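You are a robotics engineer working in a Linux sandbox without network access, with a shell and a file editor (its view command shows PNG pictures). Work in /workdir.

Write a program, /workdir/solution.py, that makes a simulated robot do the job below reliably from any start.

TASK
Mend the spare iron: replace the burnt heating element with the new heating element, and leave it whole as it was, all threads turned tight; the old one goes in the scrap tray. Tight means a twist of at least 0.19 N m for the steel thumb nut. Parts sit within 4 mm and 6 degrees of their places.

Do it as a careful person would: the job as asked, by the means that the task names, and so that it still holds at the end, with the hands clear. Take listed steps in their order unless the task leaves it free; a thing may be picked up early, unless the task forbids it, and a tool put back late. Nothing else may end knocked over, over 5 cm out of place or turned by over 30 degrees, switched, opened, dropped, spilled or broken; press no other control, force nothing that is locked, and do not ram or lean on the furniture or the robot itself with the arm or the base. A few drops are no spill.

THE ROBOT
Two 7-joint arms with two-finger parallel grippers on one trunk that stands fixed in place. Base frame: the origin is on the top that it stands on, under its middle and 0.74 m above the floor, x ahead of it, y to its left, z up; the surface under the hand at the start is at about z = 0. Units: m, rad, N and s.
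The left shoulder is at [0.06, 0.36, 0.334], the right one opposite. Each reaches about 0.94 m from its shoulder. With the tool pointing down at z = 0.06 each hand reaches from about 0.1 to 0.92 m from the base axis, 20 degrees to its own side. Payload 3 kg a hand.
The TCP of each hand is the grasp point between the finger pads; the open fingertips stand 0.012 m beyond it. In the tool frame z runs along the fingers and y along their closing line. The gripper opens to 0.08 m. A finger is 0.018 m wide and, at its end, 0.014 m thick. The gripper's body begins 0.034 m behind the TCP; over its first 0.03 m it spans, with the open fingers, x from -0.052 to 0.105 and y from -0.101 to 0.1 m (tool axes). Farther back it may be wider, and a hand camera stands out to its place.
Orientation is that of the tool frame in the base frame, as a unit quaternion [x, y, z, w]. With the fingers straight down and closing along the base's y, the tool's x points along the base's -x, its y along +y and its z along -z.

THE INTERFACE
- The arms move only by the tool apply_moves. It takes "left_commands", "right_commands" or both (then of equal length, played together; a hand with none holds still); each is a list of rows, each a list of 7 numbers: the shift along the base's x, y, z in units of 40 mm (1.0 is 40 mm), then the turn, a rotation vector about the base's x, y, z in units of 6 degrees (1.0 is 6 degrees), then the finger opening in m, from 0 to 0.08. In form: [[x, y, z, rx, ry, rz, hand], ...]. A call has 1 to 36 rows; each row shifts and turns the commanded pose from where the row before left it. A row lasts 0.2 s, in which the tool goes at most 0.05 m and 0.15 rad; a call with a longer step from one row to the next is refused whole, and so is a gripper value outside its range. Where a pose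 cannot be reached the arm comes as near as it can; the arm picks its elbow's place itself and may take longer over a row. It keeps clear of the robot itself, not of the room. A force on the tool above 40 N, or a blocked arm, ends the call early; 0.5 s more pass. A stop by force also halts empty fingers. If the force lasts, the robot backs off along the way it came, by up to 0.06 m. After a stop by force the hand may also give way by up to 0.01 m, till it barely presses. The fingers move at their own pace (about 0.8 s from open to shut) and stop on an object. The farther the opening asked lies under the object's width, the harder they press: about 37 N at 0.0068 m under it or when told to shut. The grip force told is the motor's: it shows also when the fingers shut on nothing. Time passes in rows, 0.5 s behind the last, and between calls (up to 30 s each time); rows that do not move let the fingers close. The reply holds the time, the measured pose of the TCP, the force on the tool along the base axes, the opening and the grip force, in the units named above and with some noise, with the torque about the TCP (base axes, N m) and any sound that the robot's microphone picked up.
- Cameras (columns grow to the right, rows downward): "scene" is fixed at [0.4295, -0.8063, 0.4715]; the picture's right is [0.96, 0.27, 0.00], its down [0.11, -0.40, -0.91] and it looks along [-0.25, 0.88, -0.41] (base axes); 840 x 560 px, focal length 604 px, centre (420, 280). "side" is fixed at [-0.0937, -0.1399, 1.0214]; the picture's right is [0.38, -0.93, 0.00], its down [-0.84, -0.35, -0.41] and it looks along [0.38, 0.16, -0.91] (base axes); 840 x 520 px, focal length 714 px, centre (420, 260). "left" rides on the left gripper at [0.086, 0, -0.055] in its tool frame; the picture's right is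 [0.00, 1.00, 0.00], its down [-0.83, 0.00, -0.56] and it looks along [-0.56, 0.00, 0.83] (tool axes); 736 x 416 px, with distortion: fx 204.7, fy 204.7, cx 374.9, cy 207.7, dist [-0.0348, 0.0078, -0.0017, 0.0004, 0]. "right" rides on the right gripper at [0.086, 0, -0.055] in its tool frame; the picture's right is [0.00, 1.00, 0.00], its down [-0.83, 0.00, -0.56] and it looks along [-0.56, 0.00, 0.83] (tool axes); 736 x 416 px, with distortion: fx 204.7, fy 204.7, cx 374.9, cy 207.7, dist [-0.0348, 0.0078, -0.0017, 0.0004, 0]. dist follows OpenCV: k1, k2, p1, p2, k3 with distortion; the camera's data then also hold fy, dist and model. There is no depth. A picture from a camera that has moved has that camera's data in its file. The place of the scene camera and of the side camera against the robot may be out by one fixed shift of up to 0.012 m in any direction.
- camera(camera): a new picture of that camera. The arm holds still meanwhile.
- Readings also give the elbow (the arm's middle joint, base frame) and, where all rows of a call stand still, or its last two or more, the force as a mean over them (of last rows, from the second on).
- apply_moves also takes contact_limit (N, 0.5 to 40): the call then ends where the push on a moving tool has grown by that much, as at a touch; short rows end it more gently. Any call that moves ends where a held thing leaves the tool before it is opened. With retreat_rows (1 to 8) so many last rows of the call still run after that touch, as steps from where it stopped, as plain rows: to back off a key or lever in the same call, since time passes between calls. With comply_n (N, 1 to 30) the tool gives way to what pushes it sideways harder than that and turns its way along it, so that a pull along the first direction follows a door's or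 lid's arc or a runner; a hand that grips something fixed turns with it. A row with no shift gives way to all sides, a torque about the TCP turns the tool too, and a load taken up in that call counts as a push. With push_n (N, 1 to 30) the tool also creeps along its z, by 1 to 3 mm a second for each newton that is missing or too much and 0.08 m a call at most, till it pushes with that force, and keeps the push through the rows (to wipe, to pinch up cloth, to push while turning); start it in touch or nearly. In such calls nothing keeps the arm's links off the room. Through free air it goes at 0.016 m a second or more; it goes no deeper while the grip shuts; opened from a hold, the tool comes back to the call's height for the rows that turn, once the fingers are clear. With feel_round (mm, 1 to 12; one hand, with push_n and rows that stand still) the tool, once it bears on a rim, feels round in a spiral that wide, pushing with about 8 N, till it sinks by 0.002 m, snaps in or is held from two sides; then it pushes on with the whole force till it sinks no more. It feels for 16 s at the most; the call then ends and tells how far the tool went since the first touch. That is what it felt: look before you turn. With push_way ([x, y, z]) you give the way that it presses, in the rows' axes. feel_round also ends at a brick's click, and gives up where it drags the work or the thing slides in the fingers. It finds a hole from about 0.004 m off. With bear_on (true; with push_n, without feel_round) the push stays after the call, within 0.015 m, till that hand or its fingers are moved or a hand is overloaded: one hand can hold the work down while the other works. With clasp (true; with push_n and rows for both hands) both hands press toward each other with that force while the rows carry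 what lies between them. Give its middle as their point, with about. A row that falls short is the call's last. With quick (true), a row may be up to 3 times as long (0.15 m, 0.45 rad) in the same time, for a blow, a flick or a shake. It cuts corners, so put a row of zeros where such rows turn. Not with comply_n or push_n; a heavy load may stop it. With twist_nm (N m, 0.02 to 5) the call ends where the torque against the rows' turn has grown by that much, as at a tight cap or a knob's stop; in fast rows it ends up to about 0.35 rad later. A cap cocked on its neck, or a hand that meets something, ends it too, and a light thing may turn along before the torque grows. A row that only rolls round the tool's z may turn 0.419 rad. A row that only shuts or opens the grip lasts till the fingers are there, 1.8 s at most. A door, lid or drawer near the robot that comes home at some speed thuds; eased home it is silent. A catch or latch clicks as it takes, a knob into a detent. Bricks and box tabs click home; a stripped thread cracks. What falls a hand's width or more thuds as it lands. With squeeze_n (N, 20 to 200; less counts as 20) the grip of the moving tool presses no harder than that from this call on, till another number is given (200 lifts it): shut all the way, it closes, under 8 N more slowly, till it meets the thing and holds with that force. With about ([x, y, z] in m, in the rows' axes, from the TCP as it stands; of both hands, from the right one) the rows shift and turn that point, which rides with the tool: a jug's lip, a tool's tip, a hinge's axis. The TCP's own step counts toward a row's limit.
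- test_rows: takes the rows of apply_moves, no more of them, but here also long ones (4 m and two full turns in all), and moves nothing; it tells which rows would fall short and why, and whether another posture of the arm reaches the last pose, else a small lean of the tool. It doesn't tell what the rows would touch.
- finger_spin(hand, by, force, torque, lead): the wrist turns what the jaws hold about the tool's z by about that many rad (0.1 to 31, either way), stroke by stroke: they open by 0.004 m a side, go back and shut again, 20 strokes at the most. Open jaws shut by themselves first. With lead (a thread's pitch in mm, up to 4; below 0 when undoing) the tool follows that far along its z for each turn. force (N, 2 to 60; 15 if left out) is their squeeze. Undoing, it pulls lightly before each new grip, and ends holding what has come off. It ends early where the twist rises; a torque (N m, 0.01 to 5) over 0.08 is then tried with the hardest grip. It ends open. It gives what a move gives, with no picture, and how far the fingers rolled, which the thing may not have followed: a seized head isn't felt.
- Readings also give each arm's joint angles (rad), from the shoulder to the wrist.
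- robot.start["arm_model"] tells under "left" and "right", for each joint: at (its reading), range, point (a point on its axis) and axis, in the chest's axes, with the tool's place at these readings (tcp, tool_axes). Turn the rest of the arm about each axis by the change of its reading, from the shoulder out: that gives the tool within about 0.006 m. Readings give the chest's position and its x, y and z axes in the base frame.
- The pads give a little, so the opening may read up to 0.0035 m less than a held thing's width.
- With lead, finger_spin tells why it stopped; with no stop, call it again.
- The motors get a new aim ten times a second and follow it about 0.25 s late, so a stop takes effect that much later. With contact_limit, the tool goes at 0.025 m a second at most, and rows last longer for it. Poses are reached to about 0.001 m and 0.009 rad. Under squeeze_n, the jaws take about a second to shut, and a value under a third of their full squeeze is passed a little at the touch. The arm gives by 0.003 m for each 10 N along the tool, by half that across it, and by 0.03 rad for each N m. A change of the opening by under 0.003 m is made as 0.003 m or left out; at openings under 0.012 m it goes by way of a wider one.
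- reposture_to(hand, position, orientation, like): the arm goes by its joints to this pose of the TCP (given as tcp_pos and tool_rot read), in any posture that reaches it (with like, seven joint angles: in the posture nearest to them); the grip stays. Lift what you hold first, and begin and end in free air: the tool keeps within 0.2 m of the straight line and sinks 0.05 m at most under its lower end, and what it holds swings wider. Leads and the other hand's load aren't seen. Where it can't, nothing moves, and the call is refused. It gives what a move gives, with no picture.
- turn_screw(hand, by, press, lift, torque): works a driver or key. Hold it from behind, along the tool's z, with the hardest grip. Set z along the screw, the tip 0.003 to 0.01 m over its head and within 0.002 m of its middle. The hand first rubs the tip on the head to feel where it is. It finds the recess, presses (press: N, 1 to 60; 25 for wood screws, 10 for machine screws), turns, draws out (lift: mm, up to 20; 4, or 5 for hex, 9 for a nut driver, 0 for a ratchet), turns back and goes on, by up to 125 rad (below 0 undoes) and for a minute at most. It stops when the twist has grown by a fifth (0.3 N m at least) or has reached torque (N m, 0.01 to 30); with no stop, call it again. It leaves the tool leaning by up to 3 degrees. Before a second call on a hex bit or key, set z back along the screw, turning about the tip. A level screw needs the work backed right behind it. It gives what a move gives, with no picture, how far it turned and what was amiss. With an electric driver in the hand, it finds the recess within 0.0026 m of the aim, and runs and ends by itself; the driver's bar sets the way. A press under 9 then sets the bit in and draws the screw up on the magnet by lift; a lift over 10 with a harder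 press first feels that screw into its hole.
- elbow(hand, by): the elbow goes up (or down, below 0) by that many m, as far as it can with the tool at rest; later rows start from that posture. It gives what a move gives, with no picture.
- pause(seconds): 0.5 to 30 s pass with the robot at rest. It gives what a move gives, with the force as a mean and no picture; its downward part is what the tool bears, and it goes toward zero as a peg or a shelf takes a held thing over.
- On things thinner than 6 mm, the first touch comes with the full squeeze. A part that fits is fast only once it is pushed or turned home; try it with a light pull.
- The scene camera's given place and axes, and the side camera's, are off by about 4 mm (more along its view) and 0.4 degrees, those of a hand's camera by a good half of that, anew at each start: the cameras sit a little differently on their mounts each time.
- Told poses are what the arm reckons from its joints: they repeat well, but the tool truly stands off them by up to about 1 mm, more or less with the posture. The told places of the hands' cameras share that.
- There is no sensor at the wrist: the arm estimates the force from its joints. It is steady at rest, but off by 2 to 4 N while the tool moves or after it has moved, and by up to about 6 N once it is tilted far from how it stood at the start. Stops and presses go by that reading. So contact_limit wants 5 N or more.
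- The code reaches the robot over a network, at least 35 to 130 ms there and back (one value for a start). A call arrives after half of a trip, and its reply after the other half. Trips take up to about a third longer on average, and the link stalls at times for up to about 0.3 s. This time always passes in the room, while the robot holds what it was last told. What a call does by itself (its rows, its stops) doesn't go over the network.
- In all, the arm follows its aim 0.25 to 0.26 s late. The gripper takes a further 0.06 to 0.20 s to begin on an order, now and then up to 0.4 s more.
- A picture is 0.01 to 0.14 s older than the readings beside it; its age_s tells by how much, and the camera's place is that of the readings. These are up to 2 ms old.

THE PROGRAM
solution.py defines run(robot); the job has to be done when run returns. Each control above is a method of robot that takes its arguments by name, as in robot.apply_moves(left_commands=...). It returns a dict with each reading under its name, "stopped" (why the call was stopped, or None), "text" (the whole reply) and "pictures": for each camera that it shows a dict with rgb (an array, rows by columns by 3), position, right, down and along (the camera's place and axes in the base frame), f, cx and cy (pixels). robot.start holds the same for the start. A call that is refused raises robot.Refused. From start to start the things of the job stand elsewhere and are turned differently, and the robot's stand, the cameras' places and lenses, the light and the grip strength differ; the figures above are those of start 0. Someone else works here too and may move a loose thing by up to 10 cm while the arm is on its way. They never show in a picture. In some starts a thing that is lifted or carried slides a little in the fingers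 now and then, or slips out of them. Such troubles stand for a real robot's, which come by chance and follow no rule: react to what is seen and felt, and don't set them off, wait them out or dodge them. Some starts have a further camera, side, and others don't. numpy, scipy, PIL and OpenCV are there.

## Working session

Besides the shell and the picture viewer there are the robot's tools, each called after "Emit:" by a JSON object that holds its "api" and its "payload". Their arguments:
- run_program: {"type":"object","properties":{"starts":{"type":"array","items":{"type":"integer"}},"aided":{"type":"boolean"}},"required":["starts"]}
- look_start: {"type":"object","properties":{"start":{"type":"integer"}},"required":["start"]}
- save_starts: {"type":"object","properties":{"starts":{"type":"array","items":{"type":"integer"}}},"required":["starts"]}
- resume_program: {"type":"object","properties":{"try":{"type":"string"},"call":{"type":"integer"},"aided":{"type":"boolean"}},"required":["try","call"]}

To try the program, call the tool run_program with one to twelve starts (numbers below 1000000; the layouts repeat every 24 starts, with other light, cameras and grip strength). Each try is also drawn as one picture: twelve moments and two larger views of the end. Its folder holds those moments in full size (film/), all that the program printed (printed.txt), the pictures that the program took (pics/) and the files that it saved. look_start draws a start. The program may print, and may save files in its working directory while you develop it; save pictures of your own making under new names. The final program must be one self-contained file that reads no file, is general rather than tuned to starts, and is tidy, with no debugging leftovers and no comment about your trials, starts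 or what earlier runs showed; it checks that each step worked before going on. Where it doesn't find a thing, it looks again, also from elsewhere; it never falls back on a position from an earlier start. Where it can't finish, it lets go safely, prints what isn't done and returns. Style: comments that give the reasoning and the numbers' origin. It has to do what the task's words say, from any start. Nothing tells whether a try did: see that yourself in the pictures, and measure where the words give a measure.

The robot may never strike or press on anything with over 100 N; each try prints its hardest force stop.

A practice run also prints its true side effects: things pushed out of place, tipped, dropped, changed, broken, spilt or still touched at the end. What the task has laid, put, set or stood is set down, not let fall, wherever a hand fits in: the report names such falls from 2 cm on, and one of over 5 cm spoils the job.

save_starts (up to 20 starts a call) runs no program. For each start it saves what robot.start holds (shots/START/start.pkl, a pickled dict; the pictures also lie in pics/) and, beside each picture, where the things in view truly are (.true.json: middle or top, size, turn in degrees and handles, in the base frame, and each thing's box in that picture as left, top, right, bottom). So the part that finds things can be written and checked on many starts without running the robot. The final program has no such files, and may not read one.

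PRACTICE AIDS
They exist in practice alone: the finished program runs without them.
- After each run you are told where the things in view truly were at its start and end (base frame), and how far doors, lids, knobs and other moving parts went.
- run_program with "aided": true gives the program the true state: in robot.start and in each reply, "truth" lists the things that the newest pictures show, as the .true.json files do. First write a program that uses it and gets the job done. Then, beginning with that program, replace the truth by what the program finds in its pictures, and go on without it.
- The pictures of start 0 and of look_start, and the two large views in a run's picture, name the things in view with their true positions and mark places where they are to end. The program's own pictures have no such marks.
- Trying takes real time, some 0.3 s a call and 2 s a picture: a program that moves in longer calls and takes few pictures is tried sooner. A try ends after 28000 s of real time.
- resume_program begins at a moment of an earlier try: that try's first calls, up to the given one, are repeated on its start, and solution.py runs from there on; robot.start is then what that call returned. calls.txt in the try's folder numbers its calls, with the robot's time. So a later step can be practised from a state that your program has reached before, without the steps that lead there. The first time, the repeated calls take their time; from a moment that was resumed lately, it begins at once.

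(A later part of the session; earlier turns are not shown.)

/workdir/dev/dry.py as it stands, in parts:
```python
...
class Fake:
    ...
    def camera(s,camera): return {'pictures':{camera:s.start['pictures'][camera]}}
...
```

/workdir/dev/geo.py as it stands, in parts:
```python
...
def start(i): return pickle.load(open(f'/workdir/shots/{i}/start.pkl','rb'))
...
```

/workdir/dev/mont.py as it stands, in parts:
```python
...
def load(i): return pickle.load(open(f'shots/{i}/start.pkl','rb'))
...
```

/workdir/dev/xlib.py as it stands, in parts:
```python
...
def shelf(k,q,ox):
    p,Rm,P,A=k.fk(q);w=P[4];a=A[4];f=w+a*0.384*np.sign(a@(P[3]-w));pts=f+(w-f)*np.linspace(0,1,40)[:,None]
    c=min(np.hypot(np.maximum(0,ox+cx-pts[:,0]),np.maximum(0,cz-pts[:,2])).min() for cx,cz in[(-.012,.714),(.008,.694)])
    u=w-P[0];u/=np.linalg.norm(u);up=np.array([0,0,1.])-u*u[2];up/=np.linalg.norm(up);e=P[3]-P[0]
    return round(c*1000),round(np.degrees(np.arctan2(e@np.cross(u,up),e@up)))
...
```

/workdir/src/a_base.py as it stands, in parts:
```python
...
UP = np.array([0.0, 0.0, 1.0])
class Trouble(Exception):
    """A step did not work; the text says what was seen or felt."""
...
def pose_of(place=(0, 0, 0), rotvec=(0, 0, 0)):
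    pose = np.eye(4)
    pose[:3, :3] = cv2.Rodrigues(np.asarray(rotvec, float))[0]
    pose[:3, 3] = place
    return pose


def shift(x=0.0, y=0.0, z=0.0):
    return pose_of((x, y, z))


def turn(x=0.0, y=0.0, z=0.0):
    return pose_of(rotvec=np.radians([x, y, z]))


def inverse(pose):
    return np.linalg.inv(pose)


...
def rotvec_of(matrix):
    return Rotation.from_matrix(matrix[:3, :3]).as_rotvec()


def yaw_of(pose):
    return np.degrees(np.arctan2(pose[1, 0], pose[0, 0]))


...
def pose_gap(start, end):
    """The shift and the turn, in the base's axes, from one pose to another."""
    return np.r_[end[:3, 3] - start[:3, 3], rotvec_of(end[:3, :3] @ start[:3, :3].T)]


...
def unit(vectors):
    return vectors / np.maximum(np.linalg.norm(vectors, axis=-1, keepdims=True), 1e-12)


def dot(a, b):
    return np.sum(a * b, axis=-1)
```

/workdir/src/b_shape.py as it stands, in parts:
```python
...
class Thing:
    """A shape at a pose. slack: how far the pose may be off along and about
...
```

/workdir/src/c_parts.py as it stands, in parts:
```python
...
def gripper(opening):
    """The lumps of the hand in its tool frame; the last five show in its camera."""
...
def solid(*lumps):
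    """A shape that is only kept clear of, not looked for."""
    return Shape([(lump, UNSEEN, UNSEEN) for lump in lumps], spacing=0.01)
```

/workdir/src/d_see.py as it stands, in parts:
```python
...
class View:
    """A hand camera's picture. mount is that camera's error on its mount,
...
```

```bash
cd /workdir; cp -r src /tmp/src_ctx3_backup
cat > src/e_arm.py <<'E'
# ---------------------------------------------------------------------------
# The arms.
# ---------------------------------------------------------------------------

DOWN = turn(y=180)           # fingers down, closing along y, camera toward the robot
# A wall shelf overhangs the bench, out of all the hand cameras' sight. These
# are its two lower front corners (x, z) with the robot standing at its nearest.
SHELF = ((0.223, 0.714), (0.243, 0.694))
# Left to itself the elbow rides high, into that shelf. So it is kept swung
# inward: most when the arm points ahead, less when it points across, where
# the camera mast is near. These are bearings of the wrist and their swings.
SWINGS = ((-65, -35, -10), (25, 33, 48))
HEADROOM = 0.095             # the forearm's radius of 0.06, and room for the elbow's drift
# Joint angles of the left arm over the bench's middle; the right one mirrors them.
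READY = np.array([-0.6, -0.55, 1.5, 2.4, 0.75, 0.9, 0.0])


def roll_of(change):
    """The share of a change of pose that is a turn about z, in rad."""
    return np.arctan2(change[1, 0] - change[0, 1], change[0, 0] + change[1, 1])


def between(start, end, roll=0.0, stride=0.03):
    """Poses along a straight line, a row apart. Of the two ways round the
    tool's z, it takes the one nearer to roll."""
    change = inverse(start) @ end
    roll += (roll_of(change) - roll + np.pi) % (2 * np.pi) - np.pi
    lean = rotvec_of(change @ pose_of(rotvec=-roll * UP))
    way = end[:3, 3] - start[:3, 3]
    count = int(max(np.linalg.norm(way) / stride, (abs(roll) + np.linalg.norm(lean)) / 0.14)) + 1
    return [pose_of(k * way) @ start @ pose_of(rotvec=k * lean) @ pose_of(rotvec=k * roll * UP)
            for k in np.arange(1, count + 1) / count]


class Chain:
    """An arm's joints, to foresee which poses it can take."""

    def __init__(self, model, chest):
        self.at = np.array(model["at"])
        self.low, self.high = np.array(model["range"]).T
        self.low[3] = 0.5     # straighter than this, the arm can't tell the force along itself
        self.points, self.axes = np.array(model["point"]) + chest, unit(np.array(model["axis"]))
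        self.skew = np.cross(np.eye(3), self.axes[:, None])
        self.tool = pose_of(np.add(model["tcp"], chest), rotvec_of(np.array(model["tool_axes"]).T))
        self.side = np.sign(self.points[1, 1])
        self.mirror = np.array([self.side, 1] * 3 + [self.side])

    def place(self, angles):
        """The tool's pose, and each joint's point and axis."""
        change = (angles - self.at)[:, None, None]
        turns = np.tile(np.eye(4), (7, 1, 1))
        turns[:, :3, :3] += np.sin(change) * self.skew + (1 - np.cos(change)) * self.skew @ self.skew
        turns[:, :3, 3] = self.points - dot(turns[:, :3, :3], self.points[:, None])
        for k in range(1, 7):
            turns[k] = turns[k - 1] @ turns[k]
        points = dot(turns[:, :3, :3], self.points[:, None]) + turns[:, :3, 3]
        return turns[6] @ self.tool, points, dot(turns[:, :3, :3], self.axes[:, None])

    def swing(self, points):
        """How far the elbow is swung inward and how far it should be, in
        degrees, and the way in which it would have to go."""
        line, upper = unit(points[4] - points[1]), points[3] - points[1]
        inward = unit(np.array([line[1], -line[0], 0])) * self.side
        top = unit(UP - line[2] * line)
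        wanted = np.interp(np.degrees(np.arctan2(line[1] * self.side, line[0])), *SWINGS)
        way = np.cos(np.radians(wanted)) * inward - np.sin(np.radians(wanted)) * top
        return np.degrees(np.arctan2(upper @ inward, upper @ top)), wanted, way

    def posture(self, pose, angles=None):
        """The joint angles for a pose with the elbow swung as it should be,
        or None. Given the angles of a pose nearby, the wrist rolls on from them."""
        fresh = angles is None
        if fresh:
            angles = READY * self.mirror
            x, y = (pose[:3, 3] - self.points[1])[:2]
            angles[0] -= np.arctan2(y, x) + self.side * 0.8
            angles[6] -= roll_of(inverse(self.place(angles)[0]) @ pose)
        for _ in range(25):
            tool, points, axes = self.place(angles)
            way = self.swing(points)[2]
            gap = np.append(pose_gap(tool, pose), way @ (points[1] - points[3]))
            if np.abs(gap).max() < 0.001:
                middle = (self.low[6] + self.high[6]) / 2
                return angles - np.eye(7)[6] * fresh * 2 * np.pi * round((angles[6] - middle) / (2 * np.pi))
            moves = np.cross(axes[:, None], [tool[:3, 3], points[3]] - points[:, None])
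            rates = np.column_stack([moves[:, 0], axes, moves[:, 1] @ way * (np.arange(7) < 3)])
            step = rates @ np.linalg.solve(rates.T @ rates + 1e-5 * np.eye(7), gap)
            angles = angles + step * min(1, 0.5 / np.abs(step).max())
        return None

    def headroom(self, angles):
        """The distance from the shelf of the forearm's and the elbow's axis."""
        _, points, axes = self.place(angles)
        links = np.vstack([points[4] + np.linspace(0, 0.31, 8)[:, None] * axes[4],
                           points[3] + np.linspace(-0.06, 0.06, 3)[:, None] * axes[3]])
        return min(np.hypot((x - links[:, 0]).clip(0), (z - links[:, 2]).clip(0)).min() for x, z in SHELF)

    def can_follow(self, path, spare):
        """Whether each joint keeps spare rad from its limits along a path."""
        angles = None
        for pose in path:
            angles = self.posture(pose, angles)
            if (angles is None or np.any(angles < self.low + spare) or np.any(angles > self.high - spare)
                    or self.headroom(angles) < HEADROOM):
                return False
        return True


@functools.lru_cache(maxsize=None)
def hand_shape(millimetres, in_view=False):
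    return solid(*gripper(millimetres / 1000)[3 if in_view else 0:])


class Astray(Trouble):
    """A thing is not where it was thought to be, and has to be looked for."""

    def __init__(self, thing, sign):
        super().__init__(f"the {thing.name} {sign}")
        self.thing = thing


class Arm:
    """One arm with its camera. readings are shared: each reply tells of both."""

    def __init__(self, robot, side, readings):
        self.robot, self.side, self.readings = robot, side, readings
        self.chain = Chain(robot.start["arm_model"][side], np.array(robot.start["chest position"]))
        self.mount, self.calibrated = np.zeros(6), False
        self.opening = self.read("gripper_width")
        self.part = None      # the part in the fingers ...
        self.load = None      # ... and the same as a thing in the tool frame

    def read(self, name):
        return self.readings[f"{self.side}_{name}"]

    @property
    def pose(self):
        return pose_of(self.read("tcp_pos"), Rotation.from_quat(self.read("tool_rot")).as_rotvec())

    def hand(self, pose, opening=None, in_view=False):
        opening = self.read("gripper_width") if opening is None else opening
        return Thing(hand_shape(round(1000 * opening), in_view), pose)

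    def call(self, control, **arguments):
        """Gives a control to the robot; tells why it stopped, if it did."""
        try:
            reply = getattr(self.robot, control)(**arguments)
        except self.robot.Refused as refusal:
            raise Trouble(f"the {self.side} arm refused to move: {refusal}") from None
        self.readings.update(reply)
        if self.part:
            # The pads give by up to 3.5 mm; any narrower, and they are empty.
            if self.read("gripper_width") < self.width - 0.005:
                raise Astray(self.forget(), "is not in the fingers")
            self.part.pose = self.pose @ self.load.pose
        return reply["stopped"] or ""

    def view(self, picture=None):
        picture = picture or self.robot.camera(camera=self.side)["pictures"][self.side]
        return View(picture, self.mount, self.hand(self.pose, in_view=True))

    def forget(self):
        part, self.part, self.load = self.part, None, None
        return part

    def play(self, path, rest=2, **options):
        """Runs through the poses and lets the arm settle; tells why it stopped."""
        units = np.repeat([0.04, np.radians(6)], 3)
        steps = [pose_gap(a, b) / units for a, b in zip([self.pose] + path, path)] + [np.zeros(6)] * rest
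        rows = [step.tolist() + [self.opening] for step in steps]
        return self.call("apply_moves", **{f"{self.side}_commands": rows}, **options)

    def reposture(self, pose, angles):
        self.call("reposture_to", hand=self.side, position=pose[:3, 3].tolist(),
                  orientation=Rotation.from_matrix(pose[:3, :3]).as_quat().tolist(), like=angles.tolist())

    def set_elbow(self):
        """Swings the elbow back if it has drifted."""
        points = self.chain.place(np.array(self.read("joint angles")))[1]
        swing, wanted, _ = self.chain.swing(points)
        angles = self.chain.posture(self.pose)
        if abs(swing - wanted) > 6 and angles is not None:
            if swing > 3:
                self.call("elbow", hand=self.side, by=self.chain.place(angles)[1][3, 2] - points[3, 2])
            elif self.pose[2, 3] > 0.18:
                # Lowering it would swing it outward. This way needs free air.
                self.reposture(self.pose, angles)

    def follow(self, path):
        """A move through free air, in pieces so short that the elbow drifts little."""
        while path:
            piece, path = path[:8], path[8:]
            self.set_elbow()
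            stopped = self.play(piece, rest=0 if path else 2)
            if stopped or np.abs(pose_gap(self.pose, piece[-1]) / np.repeat([0.008, 0.06], 3)).max() > 1:
                raise Trouble(f"the {self.side} hand did not get to {piece[-1][:3, 3].round(3)} {stopped}")

    def move(self, goal, stride=0.03):
        self.follow(between(self.pose, goal, stride=stride))

    def feel(self, goal, stride=0.005, limit=6):
        """A slow straight move that ends at a touch; tells whether it did.
        The force estimate is off by up to 4 N in motion, hence 6 N."""
        return bool(self.play(between(self.pose, goal, stride=stride)[:34], contact_limit=limit))

    def jaws(self, opening):
        self.opening = opening
        self.play([], rest=4, squeeze_n=200)


E
cat > /tmp/t.py <<'E'
import sys,time;sys.path.insert(0,'/workdir/dev')
from lib import *
S=start(0)
CH={h:Chain(S['arm_model'][h],np.array(S['chest position'])) for h in('left','right')}
for h,sg in(('left',1),('right',-1)):
    c=CH[h];T,p,a=c.place(READY*c.mirror);print(h,T[:3,3].round(2),yaw_of(T),c.swing(p)[:2],a[4]@(p[3]-p[4]),a[6]@T[:3,2])
    rng=np.random.default_rng(0);t=time.time();bad=0;fam=0;n=0
    for i in range(300):
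        r=rng.uniform(.28,.75);b=np.radians(rng.uniform(-80,50))*sg
        P=shift(.06+r*np.cos(b),.36*sg+r*np.sin(b),rng.uniform(0.02,.28))@turn(*rng.uniform(-25,25,2))@turn(z=rng.uniform(-180,180))@DOWN
        q=c.posture(P);n+=1
        if q is None: bad+=1
        elif q[1]>0 or q[3]<0 or abs(q[4])>2.9: fam+=1;print(q.round(2),r)
    print(bad,fam,(time.time()-t)/n)
c=CH['left']
for z in(.02,.14,.2,.26,.3):
  print('z',z)
  for y in np.arange(.6,-.5,-.1):
    row=[]
    for x in np.arange(.2,.76,.05):
        q=c.posture(shift(x,y,z)@turn(z=-45)@DOWN)
        if q is None: row.append('  --')
        else:
            m=np.minimum(q-c.low,c.high-q)
            row.append(f'  L{m.argmin()+1}' if m.min()<.03 else f'{c.headroom(q)*1000:4.0f}')
    print(f'{y:5.2f}',''.join(row))
E
OMP_NUM_THREADS=1 python3 /tmp/t.py
```

```text
left [ 0.35 -0.02  0.22] 158.01906193384536 (np.float64(32.29025556639797), np.float64(26.665946760334894)) 0.38400059062702196 -0.999999999999992
3 0 0.001093267599741618
right [ 0.35 -0.74  0.22] 158.0159557428502 (np.float64(-32.30278832328824), np.float64(48.0)) -0.3840355366381504 0.9999999999999992
[ 0.59  0.93 -1.18  1.75  0.97  1.62  2.23] 0.5651188146105746
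[ 1.55  0.73 -0.91  2.39  0.63  0.71 -0.81] 0.42086458855257086
[ 1.29  0.85 -0.85  1.96  1.18  0.84  0.91] 0.6035699633683418
[ 0.97  0.92 -0.94  1.32  0.74  1.29 -1.79] 0.7260035272207497
[ 1.19  0.82 -1.68  2.47  1.45  1.32 -2.77] 0.4748882491971653
[ 0.14  1.04 -1.03  1.72  1.11  1.05  2.26] 0.6568838719976047
[ 2.05  0.88 -1.86  2.91  0.55  0.86 -3.71] 0.2990400342585643
[ 1.    0.86 -1.02  1.36  0.35  1.61 -3.56] 0.6362369711075212
[ 0.88  1.07 -0.73  0.98  0.81  1.56 -3.82] 0.7307664920677979
[ 0.41  0.96 -1.1   2.26  1.36  1.15 -3.7 ] 0.47105985827161956
[ 0.98  1.02 -1.03  1.71  1.52  1.12  1.34] 0.6942143711867143
[ 1.48  0.77 -1.52  2.1   0.47  1.03 -1.79] 0.5515133094833938
[ 1.85  0.62 -0.97  2.68  2.36  0.41 -0.63] 0.3632965680230896
[ 0.77  0.97 -0.99  1.1   0.97  1.8   2.27] 0.6905556366267441
[ 1.69  0.84 -1.43  2.81  1.58  1.07  2.12] 0.32359037349598896
[ 0.15  1.05 -1.01  1.85  1.28  1.23 -0.39] 0.5879069000759487
[ 0.65  0.88 -1.25  1.73  0.59  1.3   0.98] 0.6129568157495171
[ 0.17  1.13 -0.96  1.5   0.86  1.36  2.27] 0.6298589413832776
[ 1.27  0.75 -1.19  1.69  1.16  1.3  -1.83] 0.6765815643133015
[ 1.16  0.82 -1.11  1.65  1.02  1.05 -1.93] 0.7095037038063865
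[ 1.2   0.81 -1.74  2.35  1.13  0.92 -0.52] 0.5301154225329417
[ 1.14  0.86 -0.9   1.54  0.41  1.35  1.56] 0.6339334952368679
[ 1.19  0.83 -1.62  2.56  0.7   1.13  1.54] 0.3695902533898886
[ 1.17  0.91 -1.23  2.08  0.79  0.62 -0.92] 0.6168728198649522
[ 1.12  0.96 -1.07  1.94  1.05  0.53 -3.73] 0.6662422412832009
[ 1.55  0.87 -1.86  2.78  1.5   1.1  -0.48] 0.3891863933841996
[ 1.21  0.92 -0.82  1.87  0.61  1.19  2.17] 0.5243215449370889
[ 0.22  1.1  -0.99  1.35  0.7   1.35 -1.92] 0.6804645962575044
[ 0.16  1.06 -1.    1.11  0.93  1.81  1.29] 0.6733635561216633
[ 1.72  0.81 -1.9   2.39  0.71  1.67 -1.11] 0.36136340939961875
[ 0.61  1.03 -1.04  1.95  1.3   1.   -1.84] 0.5957943176345145
[ 1.2   0.86 -1.33  1.94  0.97  1.14  0.81] 0.6061727352788528
[ 1.55  0.82 -1.63  2.45  0.49  1.22 -1.62] 0.3877012848984521
[ 0.83  0.86 -1.36  2.31  1.35  0.91  0.76] 0.5296715779086183
[ 0.59  0.88 -1.27  1.9   0.82  1.07 -1.4 ] 0.6144616720740312
[ 0.85  1.17 -0.75  1.14  1.13  1.43 -3.47] 0.7201860592329181
[ 2.05  0.91 -2.02  2.83  1.25  0.96  1.47] 0.3731652944945567
[ 0.86  0.96 -1.1   2.31  0.99  0.54  1.  ] 0.5178071380106363
[ 1.61  0.79 -1.47  2.41  0.83  1.   -1.58] 0.4496565701393249
[ 1.32  0.85 -1.38  2.15  0.87  1.06 -3.6 ] 0.5365019731390648
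[ 0.44  1.01 -1.04  1.98  0.9   1.37  0.35] 0.4811715239506573
[ 1.68  0.82 -1.4   2.75  1.35  1.36 -3.81] 0.2856876653659306
[ 1.63  0.73 -1.51  2.22  1.12  0.92 -3.25] 0.5638187391381537
[ 1.22  0.86 -1.38  2.49  1.26  0.59 -1.58] 0.48665874148379973
[ 1.12  0.8  -1.25  1.59  0.94  1.67  1.26] 0.6171032414688818
[ 1.25  0.83 -1.65  2.53  1.22  1.33 -0.63] 0.4120093988594835
[ 1.27  0.86 -1.35  2.14  1.52  1.09  1.32] 0.5964790266758194
[ 1.64  0.69 -1.03  2.52  1.21  0.34  0.95] 0.4560652767153831
[ 0.96  1.02 -0.82  1.33  0.87  1.26 -0.99] 0.715629398542438
[ 2.04  0.91 -2.05  2.79  1.04  1.34  1.52] 0.31983671459528656
[ 1.    0.9  -0.99  1.42  0.59  1.57  1.43] 0.6349055100832597
[ 1.86  0.92 -2.05  2.85  0.87  1.28 -1.51] 0.28290310952861075
[ 1.45  0.86 -0.96  2.72  1.63  0.41 -0.24] 0.3341811079469018
[ 1.91  0.9  -1.95  2.94  1.4   0.79 -2.25] 0.34759787796733405
[ 0.72  0.94 -1.04  2.58  2.1   0.58 -3.55] 0.4086536500096963
[ 1.49  0.77 -1.03  2.33  1.77  0.59  0.67] 0.5272989743357621
[ 1.05  0.84 -1.05  1.43  0.81  1.55  1.9 ] 0.6589893502002389
[ 0.3   1.16 -0.9   1.8   1.28  0.4  -0.65] 0.6801983798759365
[ 0.78  0.94 -1.16  2.09  0.77  0.9  -0.66] 0.5509174852077328
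[ 1.12  0.78 -1.05  1.43  0.63  1.62 -3.19] 0.6352911615318744
[ 1.11  0.9  -0.83  1.45  0.5   1.52  2.09] 0.6175639945937891
[ 1.2   0.82 -1.4   1.89  0.71  1.48 -0.62] 0.5439457509153174
[ 1.84  0.72 -1.33  2.85  1.81  0.45 -2.79] 0.3384814411701442
[ 0.84  0.91 -1.14  1.31  0.64  1.8   0.26] 0.6234802530996413
[ 1.22  0.85 -1.4   2.64  1.17  0.98  0.71] 0.36585426615368016
[ 1.41  0.87 -1.93  2.69  1.35  1.31 -2.96] 0.39622382798251327
[-0.19  1.16 -0.94  1.3   1.4   1.31  2.32] 0.7460918176169273
[ 2.34  0.93 -2.09  3.02  1.09  0.72 -0.18] 0.31926258786512696
[ 0.63  0.86 -1.35  2.23  1.06  1.36 -0.89] 0.4706240194105983
[ 1.56  0.85 -1.72  2.81  1.51  0.61  0.92] 0.39858245119914054
[ 1.32  0.74 -1.05  1.77  1.18  0.87 -3.59] 0.7072638225391734
[ 1.1   0.89 -1.14  2.7   1.98  0.84 -3.39] 0.3647579606764709
[ 1.48  0.8  -1.11  2.41  1.68  0.43 -2.9 ] 0.5053065773218438
[ 0.46  0.99 -1.09  1.71  1.57  1.16 -2.25] 0.706524493986783
[ 0.07  1.02 -1.05  1.44  1.03  1.36 -3.02] 0.6965022170587816
[ 0.55  1.1  -0.98  1.66  0.55  0.86  0.06] 0.6719124357520815
[ 0.19  1.05 -1.03  1.41  0.69  1.23 -2.18] 0.7003025972035353
[ 0.57  0.9  -1.25  1.93  0.97  1.12 -3.55] 0.6006729597748668
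[ 1.19  0.85 -1.42  2.59  1.1   0.55  0.19] 0.4523730327109852
[ 0.62  0.96 -1.12  2.16  1.11  0.91 -2.91] 0.528105970992005
[ 1.46  0.83 -1.59  2.53  0.92  1.04  2.22] 0.4102559189251071
[ 1.07  0.95 -1.16  2.04  0.47  1.14 -0.51] 0.5113629689492051
[ 1.41  0.78 -1.33  2.06  1.13  0.79 -1.4 ] 0.6288079812986046
[ 0.98  0.84 -1.41  2.11  0.75  1.09 -3.57] 0.5418546465378831
[ 1.21  0.88 -1.24  2.57  0.87  0.61 -2.67] 0.4166895518111234
[ 1.83  0.65 -1.45  2.41  1.37  0.83  0.88] 0.5132343558603959
[ 1.11  0.87 -1.16  2.79  0.83  0.57 -1.94] 0.31490112937074805
[ 1.19  0.98 -0.74  1.89  0.44  0.36  1.39] 0.6538250003481911
[ 1.34  0.85 -1.32  2.16  1.24  0.72  0.57] 0.601657029293343
[ 1.39  0.84 -1.16  2.27  1.46  0.98 -2.93] 0.5201514250930817
[ 1.19  0.84 -1.1   1.77  0.65  0.81 -2.29] 0.6872674629798752
[ 0.85  0.84 -1.48  2.43  1.32  1.36 -3.11] 0.44024831649549456
[ 1.12  0.98 -0.97  2.53  1.93  0.4  -3.82] 0.4142815815646226
[ 1.58  0.72 -0.97  2.53  1.98  0.39  1.14] 0.43157423688289864
[ 1.95  0.73 -1.58  2.76  1.47  0.99 -1.19] 0.36053790863127755
[ 1.06  0.82 -1.53  2.23  0.84  1.38 -0.32] 0.46210255489497887
[ 1.09  0.85 -1.43  2.55  0.83  1.24 -2.36] 0.3359703453826882
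[ 1.14  1.   -1.    2.1   1.56  0.94  1.61] 0.5592693350265466
[ 0.39  1.13 -0.96  1.47  1.4   1.3  -2.98] 0.7058760592138795
[ 0.79  0.79 -1.51  1.97  0.8   1.69  0.08] 0.49268321359004186
[ 0.28  1.01 -1.04  2.08  1.54  0.94 -2.99] 0.569789570259136
[ 0.78  0.93 -1.19  1.95  1.35  1.2  -1.81] 0.6117358043973824
[ 1.37  0.83 -1.07  2.2   1.22  0.4  -3.57] 0.5895150912235364
[ 1.12  0.93 -1.19  2.11  0.73  0.96 -3.65] 0.5359498940792462
[ 1.27  0.84 -1.26  1.99  1.28  0.93 -3.3 ] 0.6361881197384736
[ 1.17  0.92 -1.18  2.37  1.43  1.31 -0.79] 0.43394448104937455
[-1.33 -1.05 -0.48  4.74 -2.98  0.19 -2.55] 0.5460762807568388
[ 0.66  0.83 -1.36  1.82  0.86  1.64 -0.  ] 0.5493463127488284
[ 0.76  1.01 -1.02  2.2   1.12  0.49  0.18] 0.5533431423353378
[ 2.27  0.78 -1.83  3.05  1.64  0.97 -2.03] 0.2817553231123997
[ 1.59  0.74 -1.11  2.49  0.81  0.5  -1.28] 0.4564031386502385
[ 1.18  0.82 -1.56  2.35  0.93  0.97 -2.86] 0.4957472480096371
[ 1.44  0.8  -1.62  2.2   0.45  1.43 -3.9 ] 0.4382951172017475
[ 2.    0.83 -1.92  2.65  1.03  1.54 -3.6 ] 0.33391632529281
[ 1.61  0.69 -1.33  2.17  0.93  1.36 -0.82] 0.487438560529603
[ 0.3   0.9  -1.2   1.64  0.86  1.03 -1.13] 0.7044851336748056
[ 2.3   0.89 -2.19  2.75  0.29  1.21  1.39] 0.30287595592021704
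[ 1.26  0.85 -1.84  2.67  1.19  1.41 -0.97] 0.35766279552287344
[ 1.05  0.89 -1.23  2.51  1.13  0.8  -3.71] 0.4146091868529396
[ 1.49  0.82 -1.59  2.31  1.23  0.96 -3.77] 0.539177225932458
[ 1.14  0.81 -1.6   2.32  0.94  1.54 -0.33] 0.41924449793333485
[ 1.47  0.82 -0.89  2.68  2.91  0.16 -2.6 ] 0.3025681890064148
[-0.09  1.28 -0.86  1.38  0.64  0.73  0.85] 0.7421461048833218
[ 1.05  0.8  -1.53  2.06  0.53  1.4  -1.9 ] 0.49565231834239876
[ 1.54  0.71 -1.1   2.21  0.73  0.6   0.06] 0.5642841693450721
[ 1.32  0.77 -1.12  1.84  0.42  0.76  1.79] 0.6749446728676702
[ 1.61  0.68 -1.39  2.12  0.73  1.16 -3.36] 0.5301938540181119
[ 1.52  0.82 -1.19  2.56  1.61  0.6  -2.38] 0.4336562725209888
[ 1.5   0.69 -0.99  1.92  0.38  1.41  2.1 ] 0.4998141015232339
[ 1.96  0.81 -1.83  2.65  0.61  1.25  1.71] 0.31953802822192406
[ 1.2   0.84 -1.57  2.62  0.91  1.08 -1.01] 0.36084150551725236
[ 1.41  0.84 -0.75  2.14  1.04  0.41 -3.21] 0.5629392662225438
[ 0.85  0.85 -1.41  2.28  0.88  0.69  2.35] 0.5518764272439549
[ 1.24  0.88 -0.89  1.88  1.59  0.64 -3.59] 0.6799169289806704
[ 0.93  0.86 -1.36  2.52  1.42  0.96  0.95] 0.4353763023769996
[ 1.06  0.87 -1.32  2.46  0.78  0.95 -3.53] 0.41086095462749894
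[ 1.41  0.82 -0.94  2.29  0.67  0.88 -1.17] 0.43422866315167746
[ 1.4   0.85 -1.81  2.66  0.8   1.55 -0.65] 0.2823155435051879
[ 1.52  0.83 -1.56  2.92  1.65  0.98 -3.63] 0.3100925869143113
[-0.97 -0.5  -1.02  4.59 -3.07  1.29  0.72] 0.39197553482071523
36 140 0.0029146369298299153
z 0.02
 0.60  139 143 149 155 162 170 180 192 206 222 243  L1
 0.50   L4 134 139 146 153 161 171 182 195 211 230 254
 0.40   L4  L4 158 156 155 158 167 178 190 206 224 247
 0.30   L4  L4 158 154 150 151 157 169 185 203 224 247
 0.20  221 192 177 165 152 148 151 162 178 199 222 250
 0.10  236 207 188 176 164 157 156 164 182 205 232 266
 0.00  240 217 196 184 174 169 172 181 200 226 260 310
-0.10  242 223 207 193 188 188 195 211 236 271 328  --
-0.20  249 234 221 213 213 221 238 265 309  --  --  --
-0.30  266 257 253 255 267 292 338  --  --  --  --  --
-0.40  322 331 362  --  --  --  --  --  --  --  --  --
z 0.14
 0.60  109 107 105 104 107 114 122 133 146 162 182 208
 0.50   L4  L4 166 146 127 117 116 124 136 151 169 192
 0.40   --  L4  L4 188 169 152 133 127 132 146 164 186
 0.30   L4  L4  L4 206 175 158 151 135 133 144 164 186
 0.20   L4  L4 238 202 173 153 144 134 130 139 161 189
 0.10  253 239 224 198 175 153 141 131 131 144 170 203
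 0.00  235 218 200 186 169 155 143 136 143 163 196 242
-0.10  222 206 188 174 164 155 150 155 174 206 248  --
-0.20  217 202 189 177 170 170 179 201 233  --  --  --
-0.30  225 214 205 202 208 221 249  --  --  --  --  --
-0.40  264 267 277  --  --  --  --  --  --  --  --  --
z 0.2
 0.60  141 135 123 112 103 100 103 112 124 139 158 185
 0.50   L4  L4 163 141 132 129 113 108 115 129 146 169
 0.40   --  L4  L4 197 159 138 135 124 116 124 141 162
 0.30   --  L4  L4 216 179 150 132 132 126 126 141 163
 0.20   L4  L4 240 206 175 149 127 119 125 122 138 165
 0.10  269 244 219 194 169 144 123 114 122 125 147 180
 0.00  244 227 205 183 161 143 126 120 127 141 173 211
-0.10  223 208 191 175 159 143 133 136 152 177 218  --
-0.20  209 195 181 168 160 153 154 170 202  --  --  --
-0.30  210 201 190 185 183 191 221  --  --  --  --  --
-0.40  245 248 252  --  --  --  --  --  --  --  --  --
z 0.26
 0.60  128 119 111 107 106 101  94  97 107 121 140 166
 0.50   L4  L4 169 135 113 106 107 105 101 111 128 150
 0.40   L4  L4  L4 186 154 126 108 110 112 109 122 143
 0.30   --  L4  L4 195 165 140 119 105 111 115 123 144
 0.20   L4  L4 213 186 158 135 115 100  98 112 121 147
 0.10  244 221 198 174 150 127 108  96  94 110 130 157
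 0.00  231 206 184 161 142 124 108  97  99 119 145 188
-0.10  222 199 174 155 136 122 113 109 123 150 200  --
-0.20  205 191 173 153 140 131 128 142 179  --  --  --
-0.30  199 189 179 166 160 167 213  --  --  --  --  --
-0.40  232 221  --  --  --  --  --  --  --  --  --  --
z 0.3
 0.60  120 109  98  92  90  90  92  90  97 111 129 151
 0.50   L4 185 160 132 106  91  90  93  96 101 117 138
 0.40   L4  L4 185 164 140 116  96  91  97 102 112 133
 0.30   --  L4 189 169 147 126 106  92  93 104 113 134
 0.20   L4 201 184 163 140 120 102  89  82  94 110 132
 0.10  215 195 174 153 133 112  95  83  78  92 112 141
 0.00  208 184 163 142 123 107  94  86  83 102 129 181
-0.10  202 177 154 135 118 105  96  94 106 135  --  --
-0.20  198 174 152 133 121 114 114 128 172  --  --  --
-0.30  192 175 158 146 142 155  --  --  --  --  --  --
-0.40  200 188  --  --  --  --  --  --  --  --  --  --
```

```bash
cd /workdir; python3 - <<'E'
import sys;sys.path.insert(0,'dev')
from geo import *
for i in (0,7):
  s=start(i)
  for h in('left','right'):
    m=s['arm_model'][h]
    for k in ('at','range','axis'): print(h,k,np.round(m[k],2).tolist())
print(m.keys(), {k:m[k] for k in m if k not in('at','range','axis','point')})
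E
```

```text
left at [0.48, -0.41, 0.15, 2.39, 0.07, 1.16, 0.59]
left range [[-2.86, 2.86], [-1.73, 1.73], [-2.86, 2.86], [0.1, 3.04], [-2.86, 2.86], [-0.58, 3.12], [-3.65, 2.08]]
left axis [[0.0, 0.0, -1.0], [0.46, 0.89, 0.0], [0.36, -0.18, -0.92], [0.58, 0.81, 0.06], [-0.76, 0.51, 0.4], [0.56, 0.83, 0.0], [0.0, -0.0, 1.0]]
right at [0.15, -0.58, 0.13, 2.48, 0.08, 1.23, 0.24]
right range [[-2.86, 2.86], [-1.73, 1.73], [-2.86, 2.86], [0.1, 3.04], [-2.86, 2.86], [-0.58, 3.12], [-3.65, 2.08]]
right axis [[0.0, 0.0, 1.0], [-0.15, 0.99, 0.0], [-0.54, -0.08, 0.84], [-0.26, 0.96, -0.07], [0.92, 0.22, -0.33], [-0.24, 0.97, 0.0], [-0.0, 0.0, -1.0]]
left at [-0.06, -0.21, 0.82, 2.1, 0.17, 1.2, 0.69]
left range [[-2.86, 2.86], [-1.73, 1.73], [-2.86, 2.86], [0.1, 3.04], [-2.86, 2.86], [-0.58, 3.12], [-3.65, 2.08]]
left axis [[0.0, 0.0, -1.0], [-0.06, 1.0, 0.0], [0.21, 0.01, -0.98], [0.67, 0.72, 0.16], [-0.72, 0.59, 0.36], [0.63, 0.77, 0.0], [0.0, -0.0, 1.0]]
right at [0.09, -0.95, -0.33, 2.85, -0.28, 1.23, -0.01]
right range [[-2.86, 2.86], [-1.73, 1.73], [-2.86, 2.86], [0.1, 3.04], [-2.86, 2.86], [-0.58, 3.12], [-3.65, 2.08]]
right axis [[0.0, 0.0, 1.0], [-0.09, 1.0, 0.0], [-0.81, -0.08, 0.58], [0.1, 0.96, 0.26], [0.94, -0.0, -0.33], [0.0, 1.0, -0.0], [-0.0, -0.0, -1.0]]
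dict_keys(['at', 'range', 'point', 'axis', 'slides', 'tcp', 'tool_axes']) {'slides': [False, False, False, False, False, False, False], 'tcp': [0.3275, -0.4319, -0.0126], 'tool_axes': [[-1.0, -0.0007, 0.0006], [-0.0007, 1.0, -0.0003], [-0.0006, -0.0003, -1.0]]}
```

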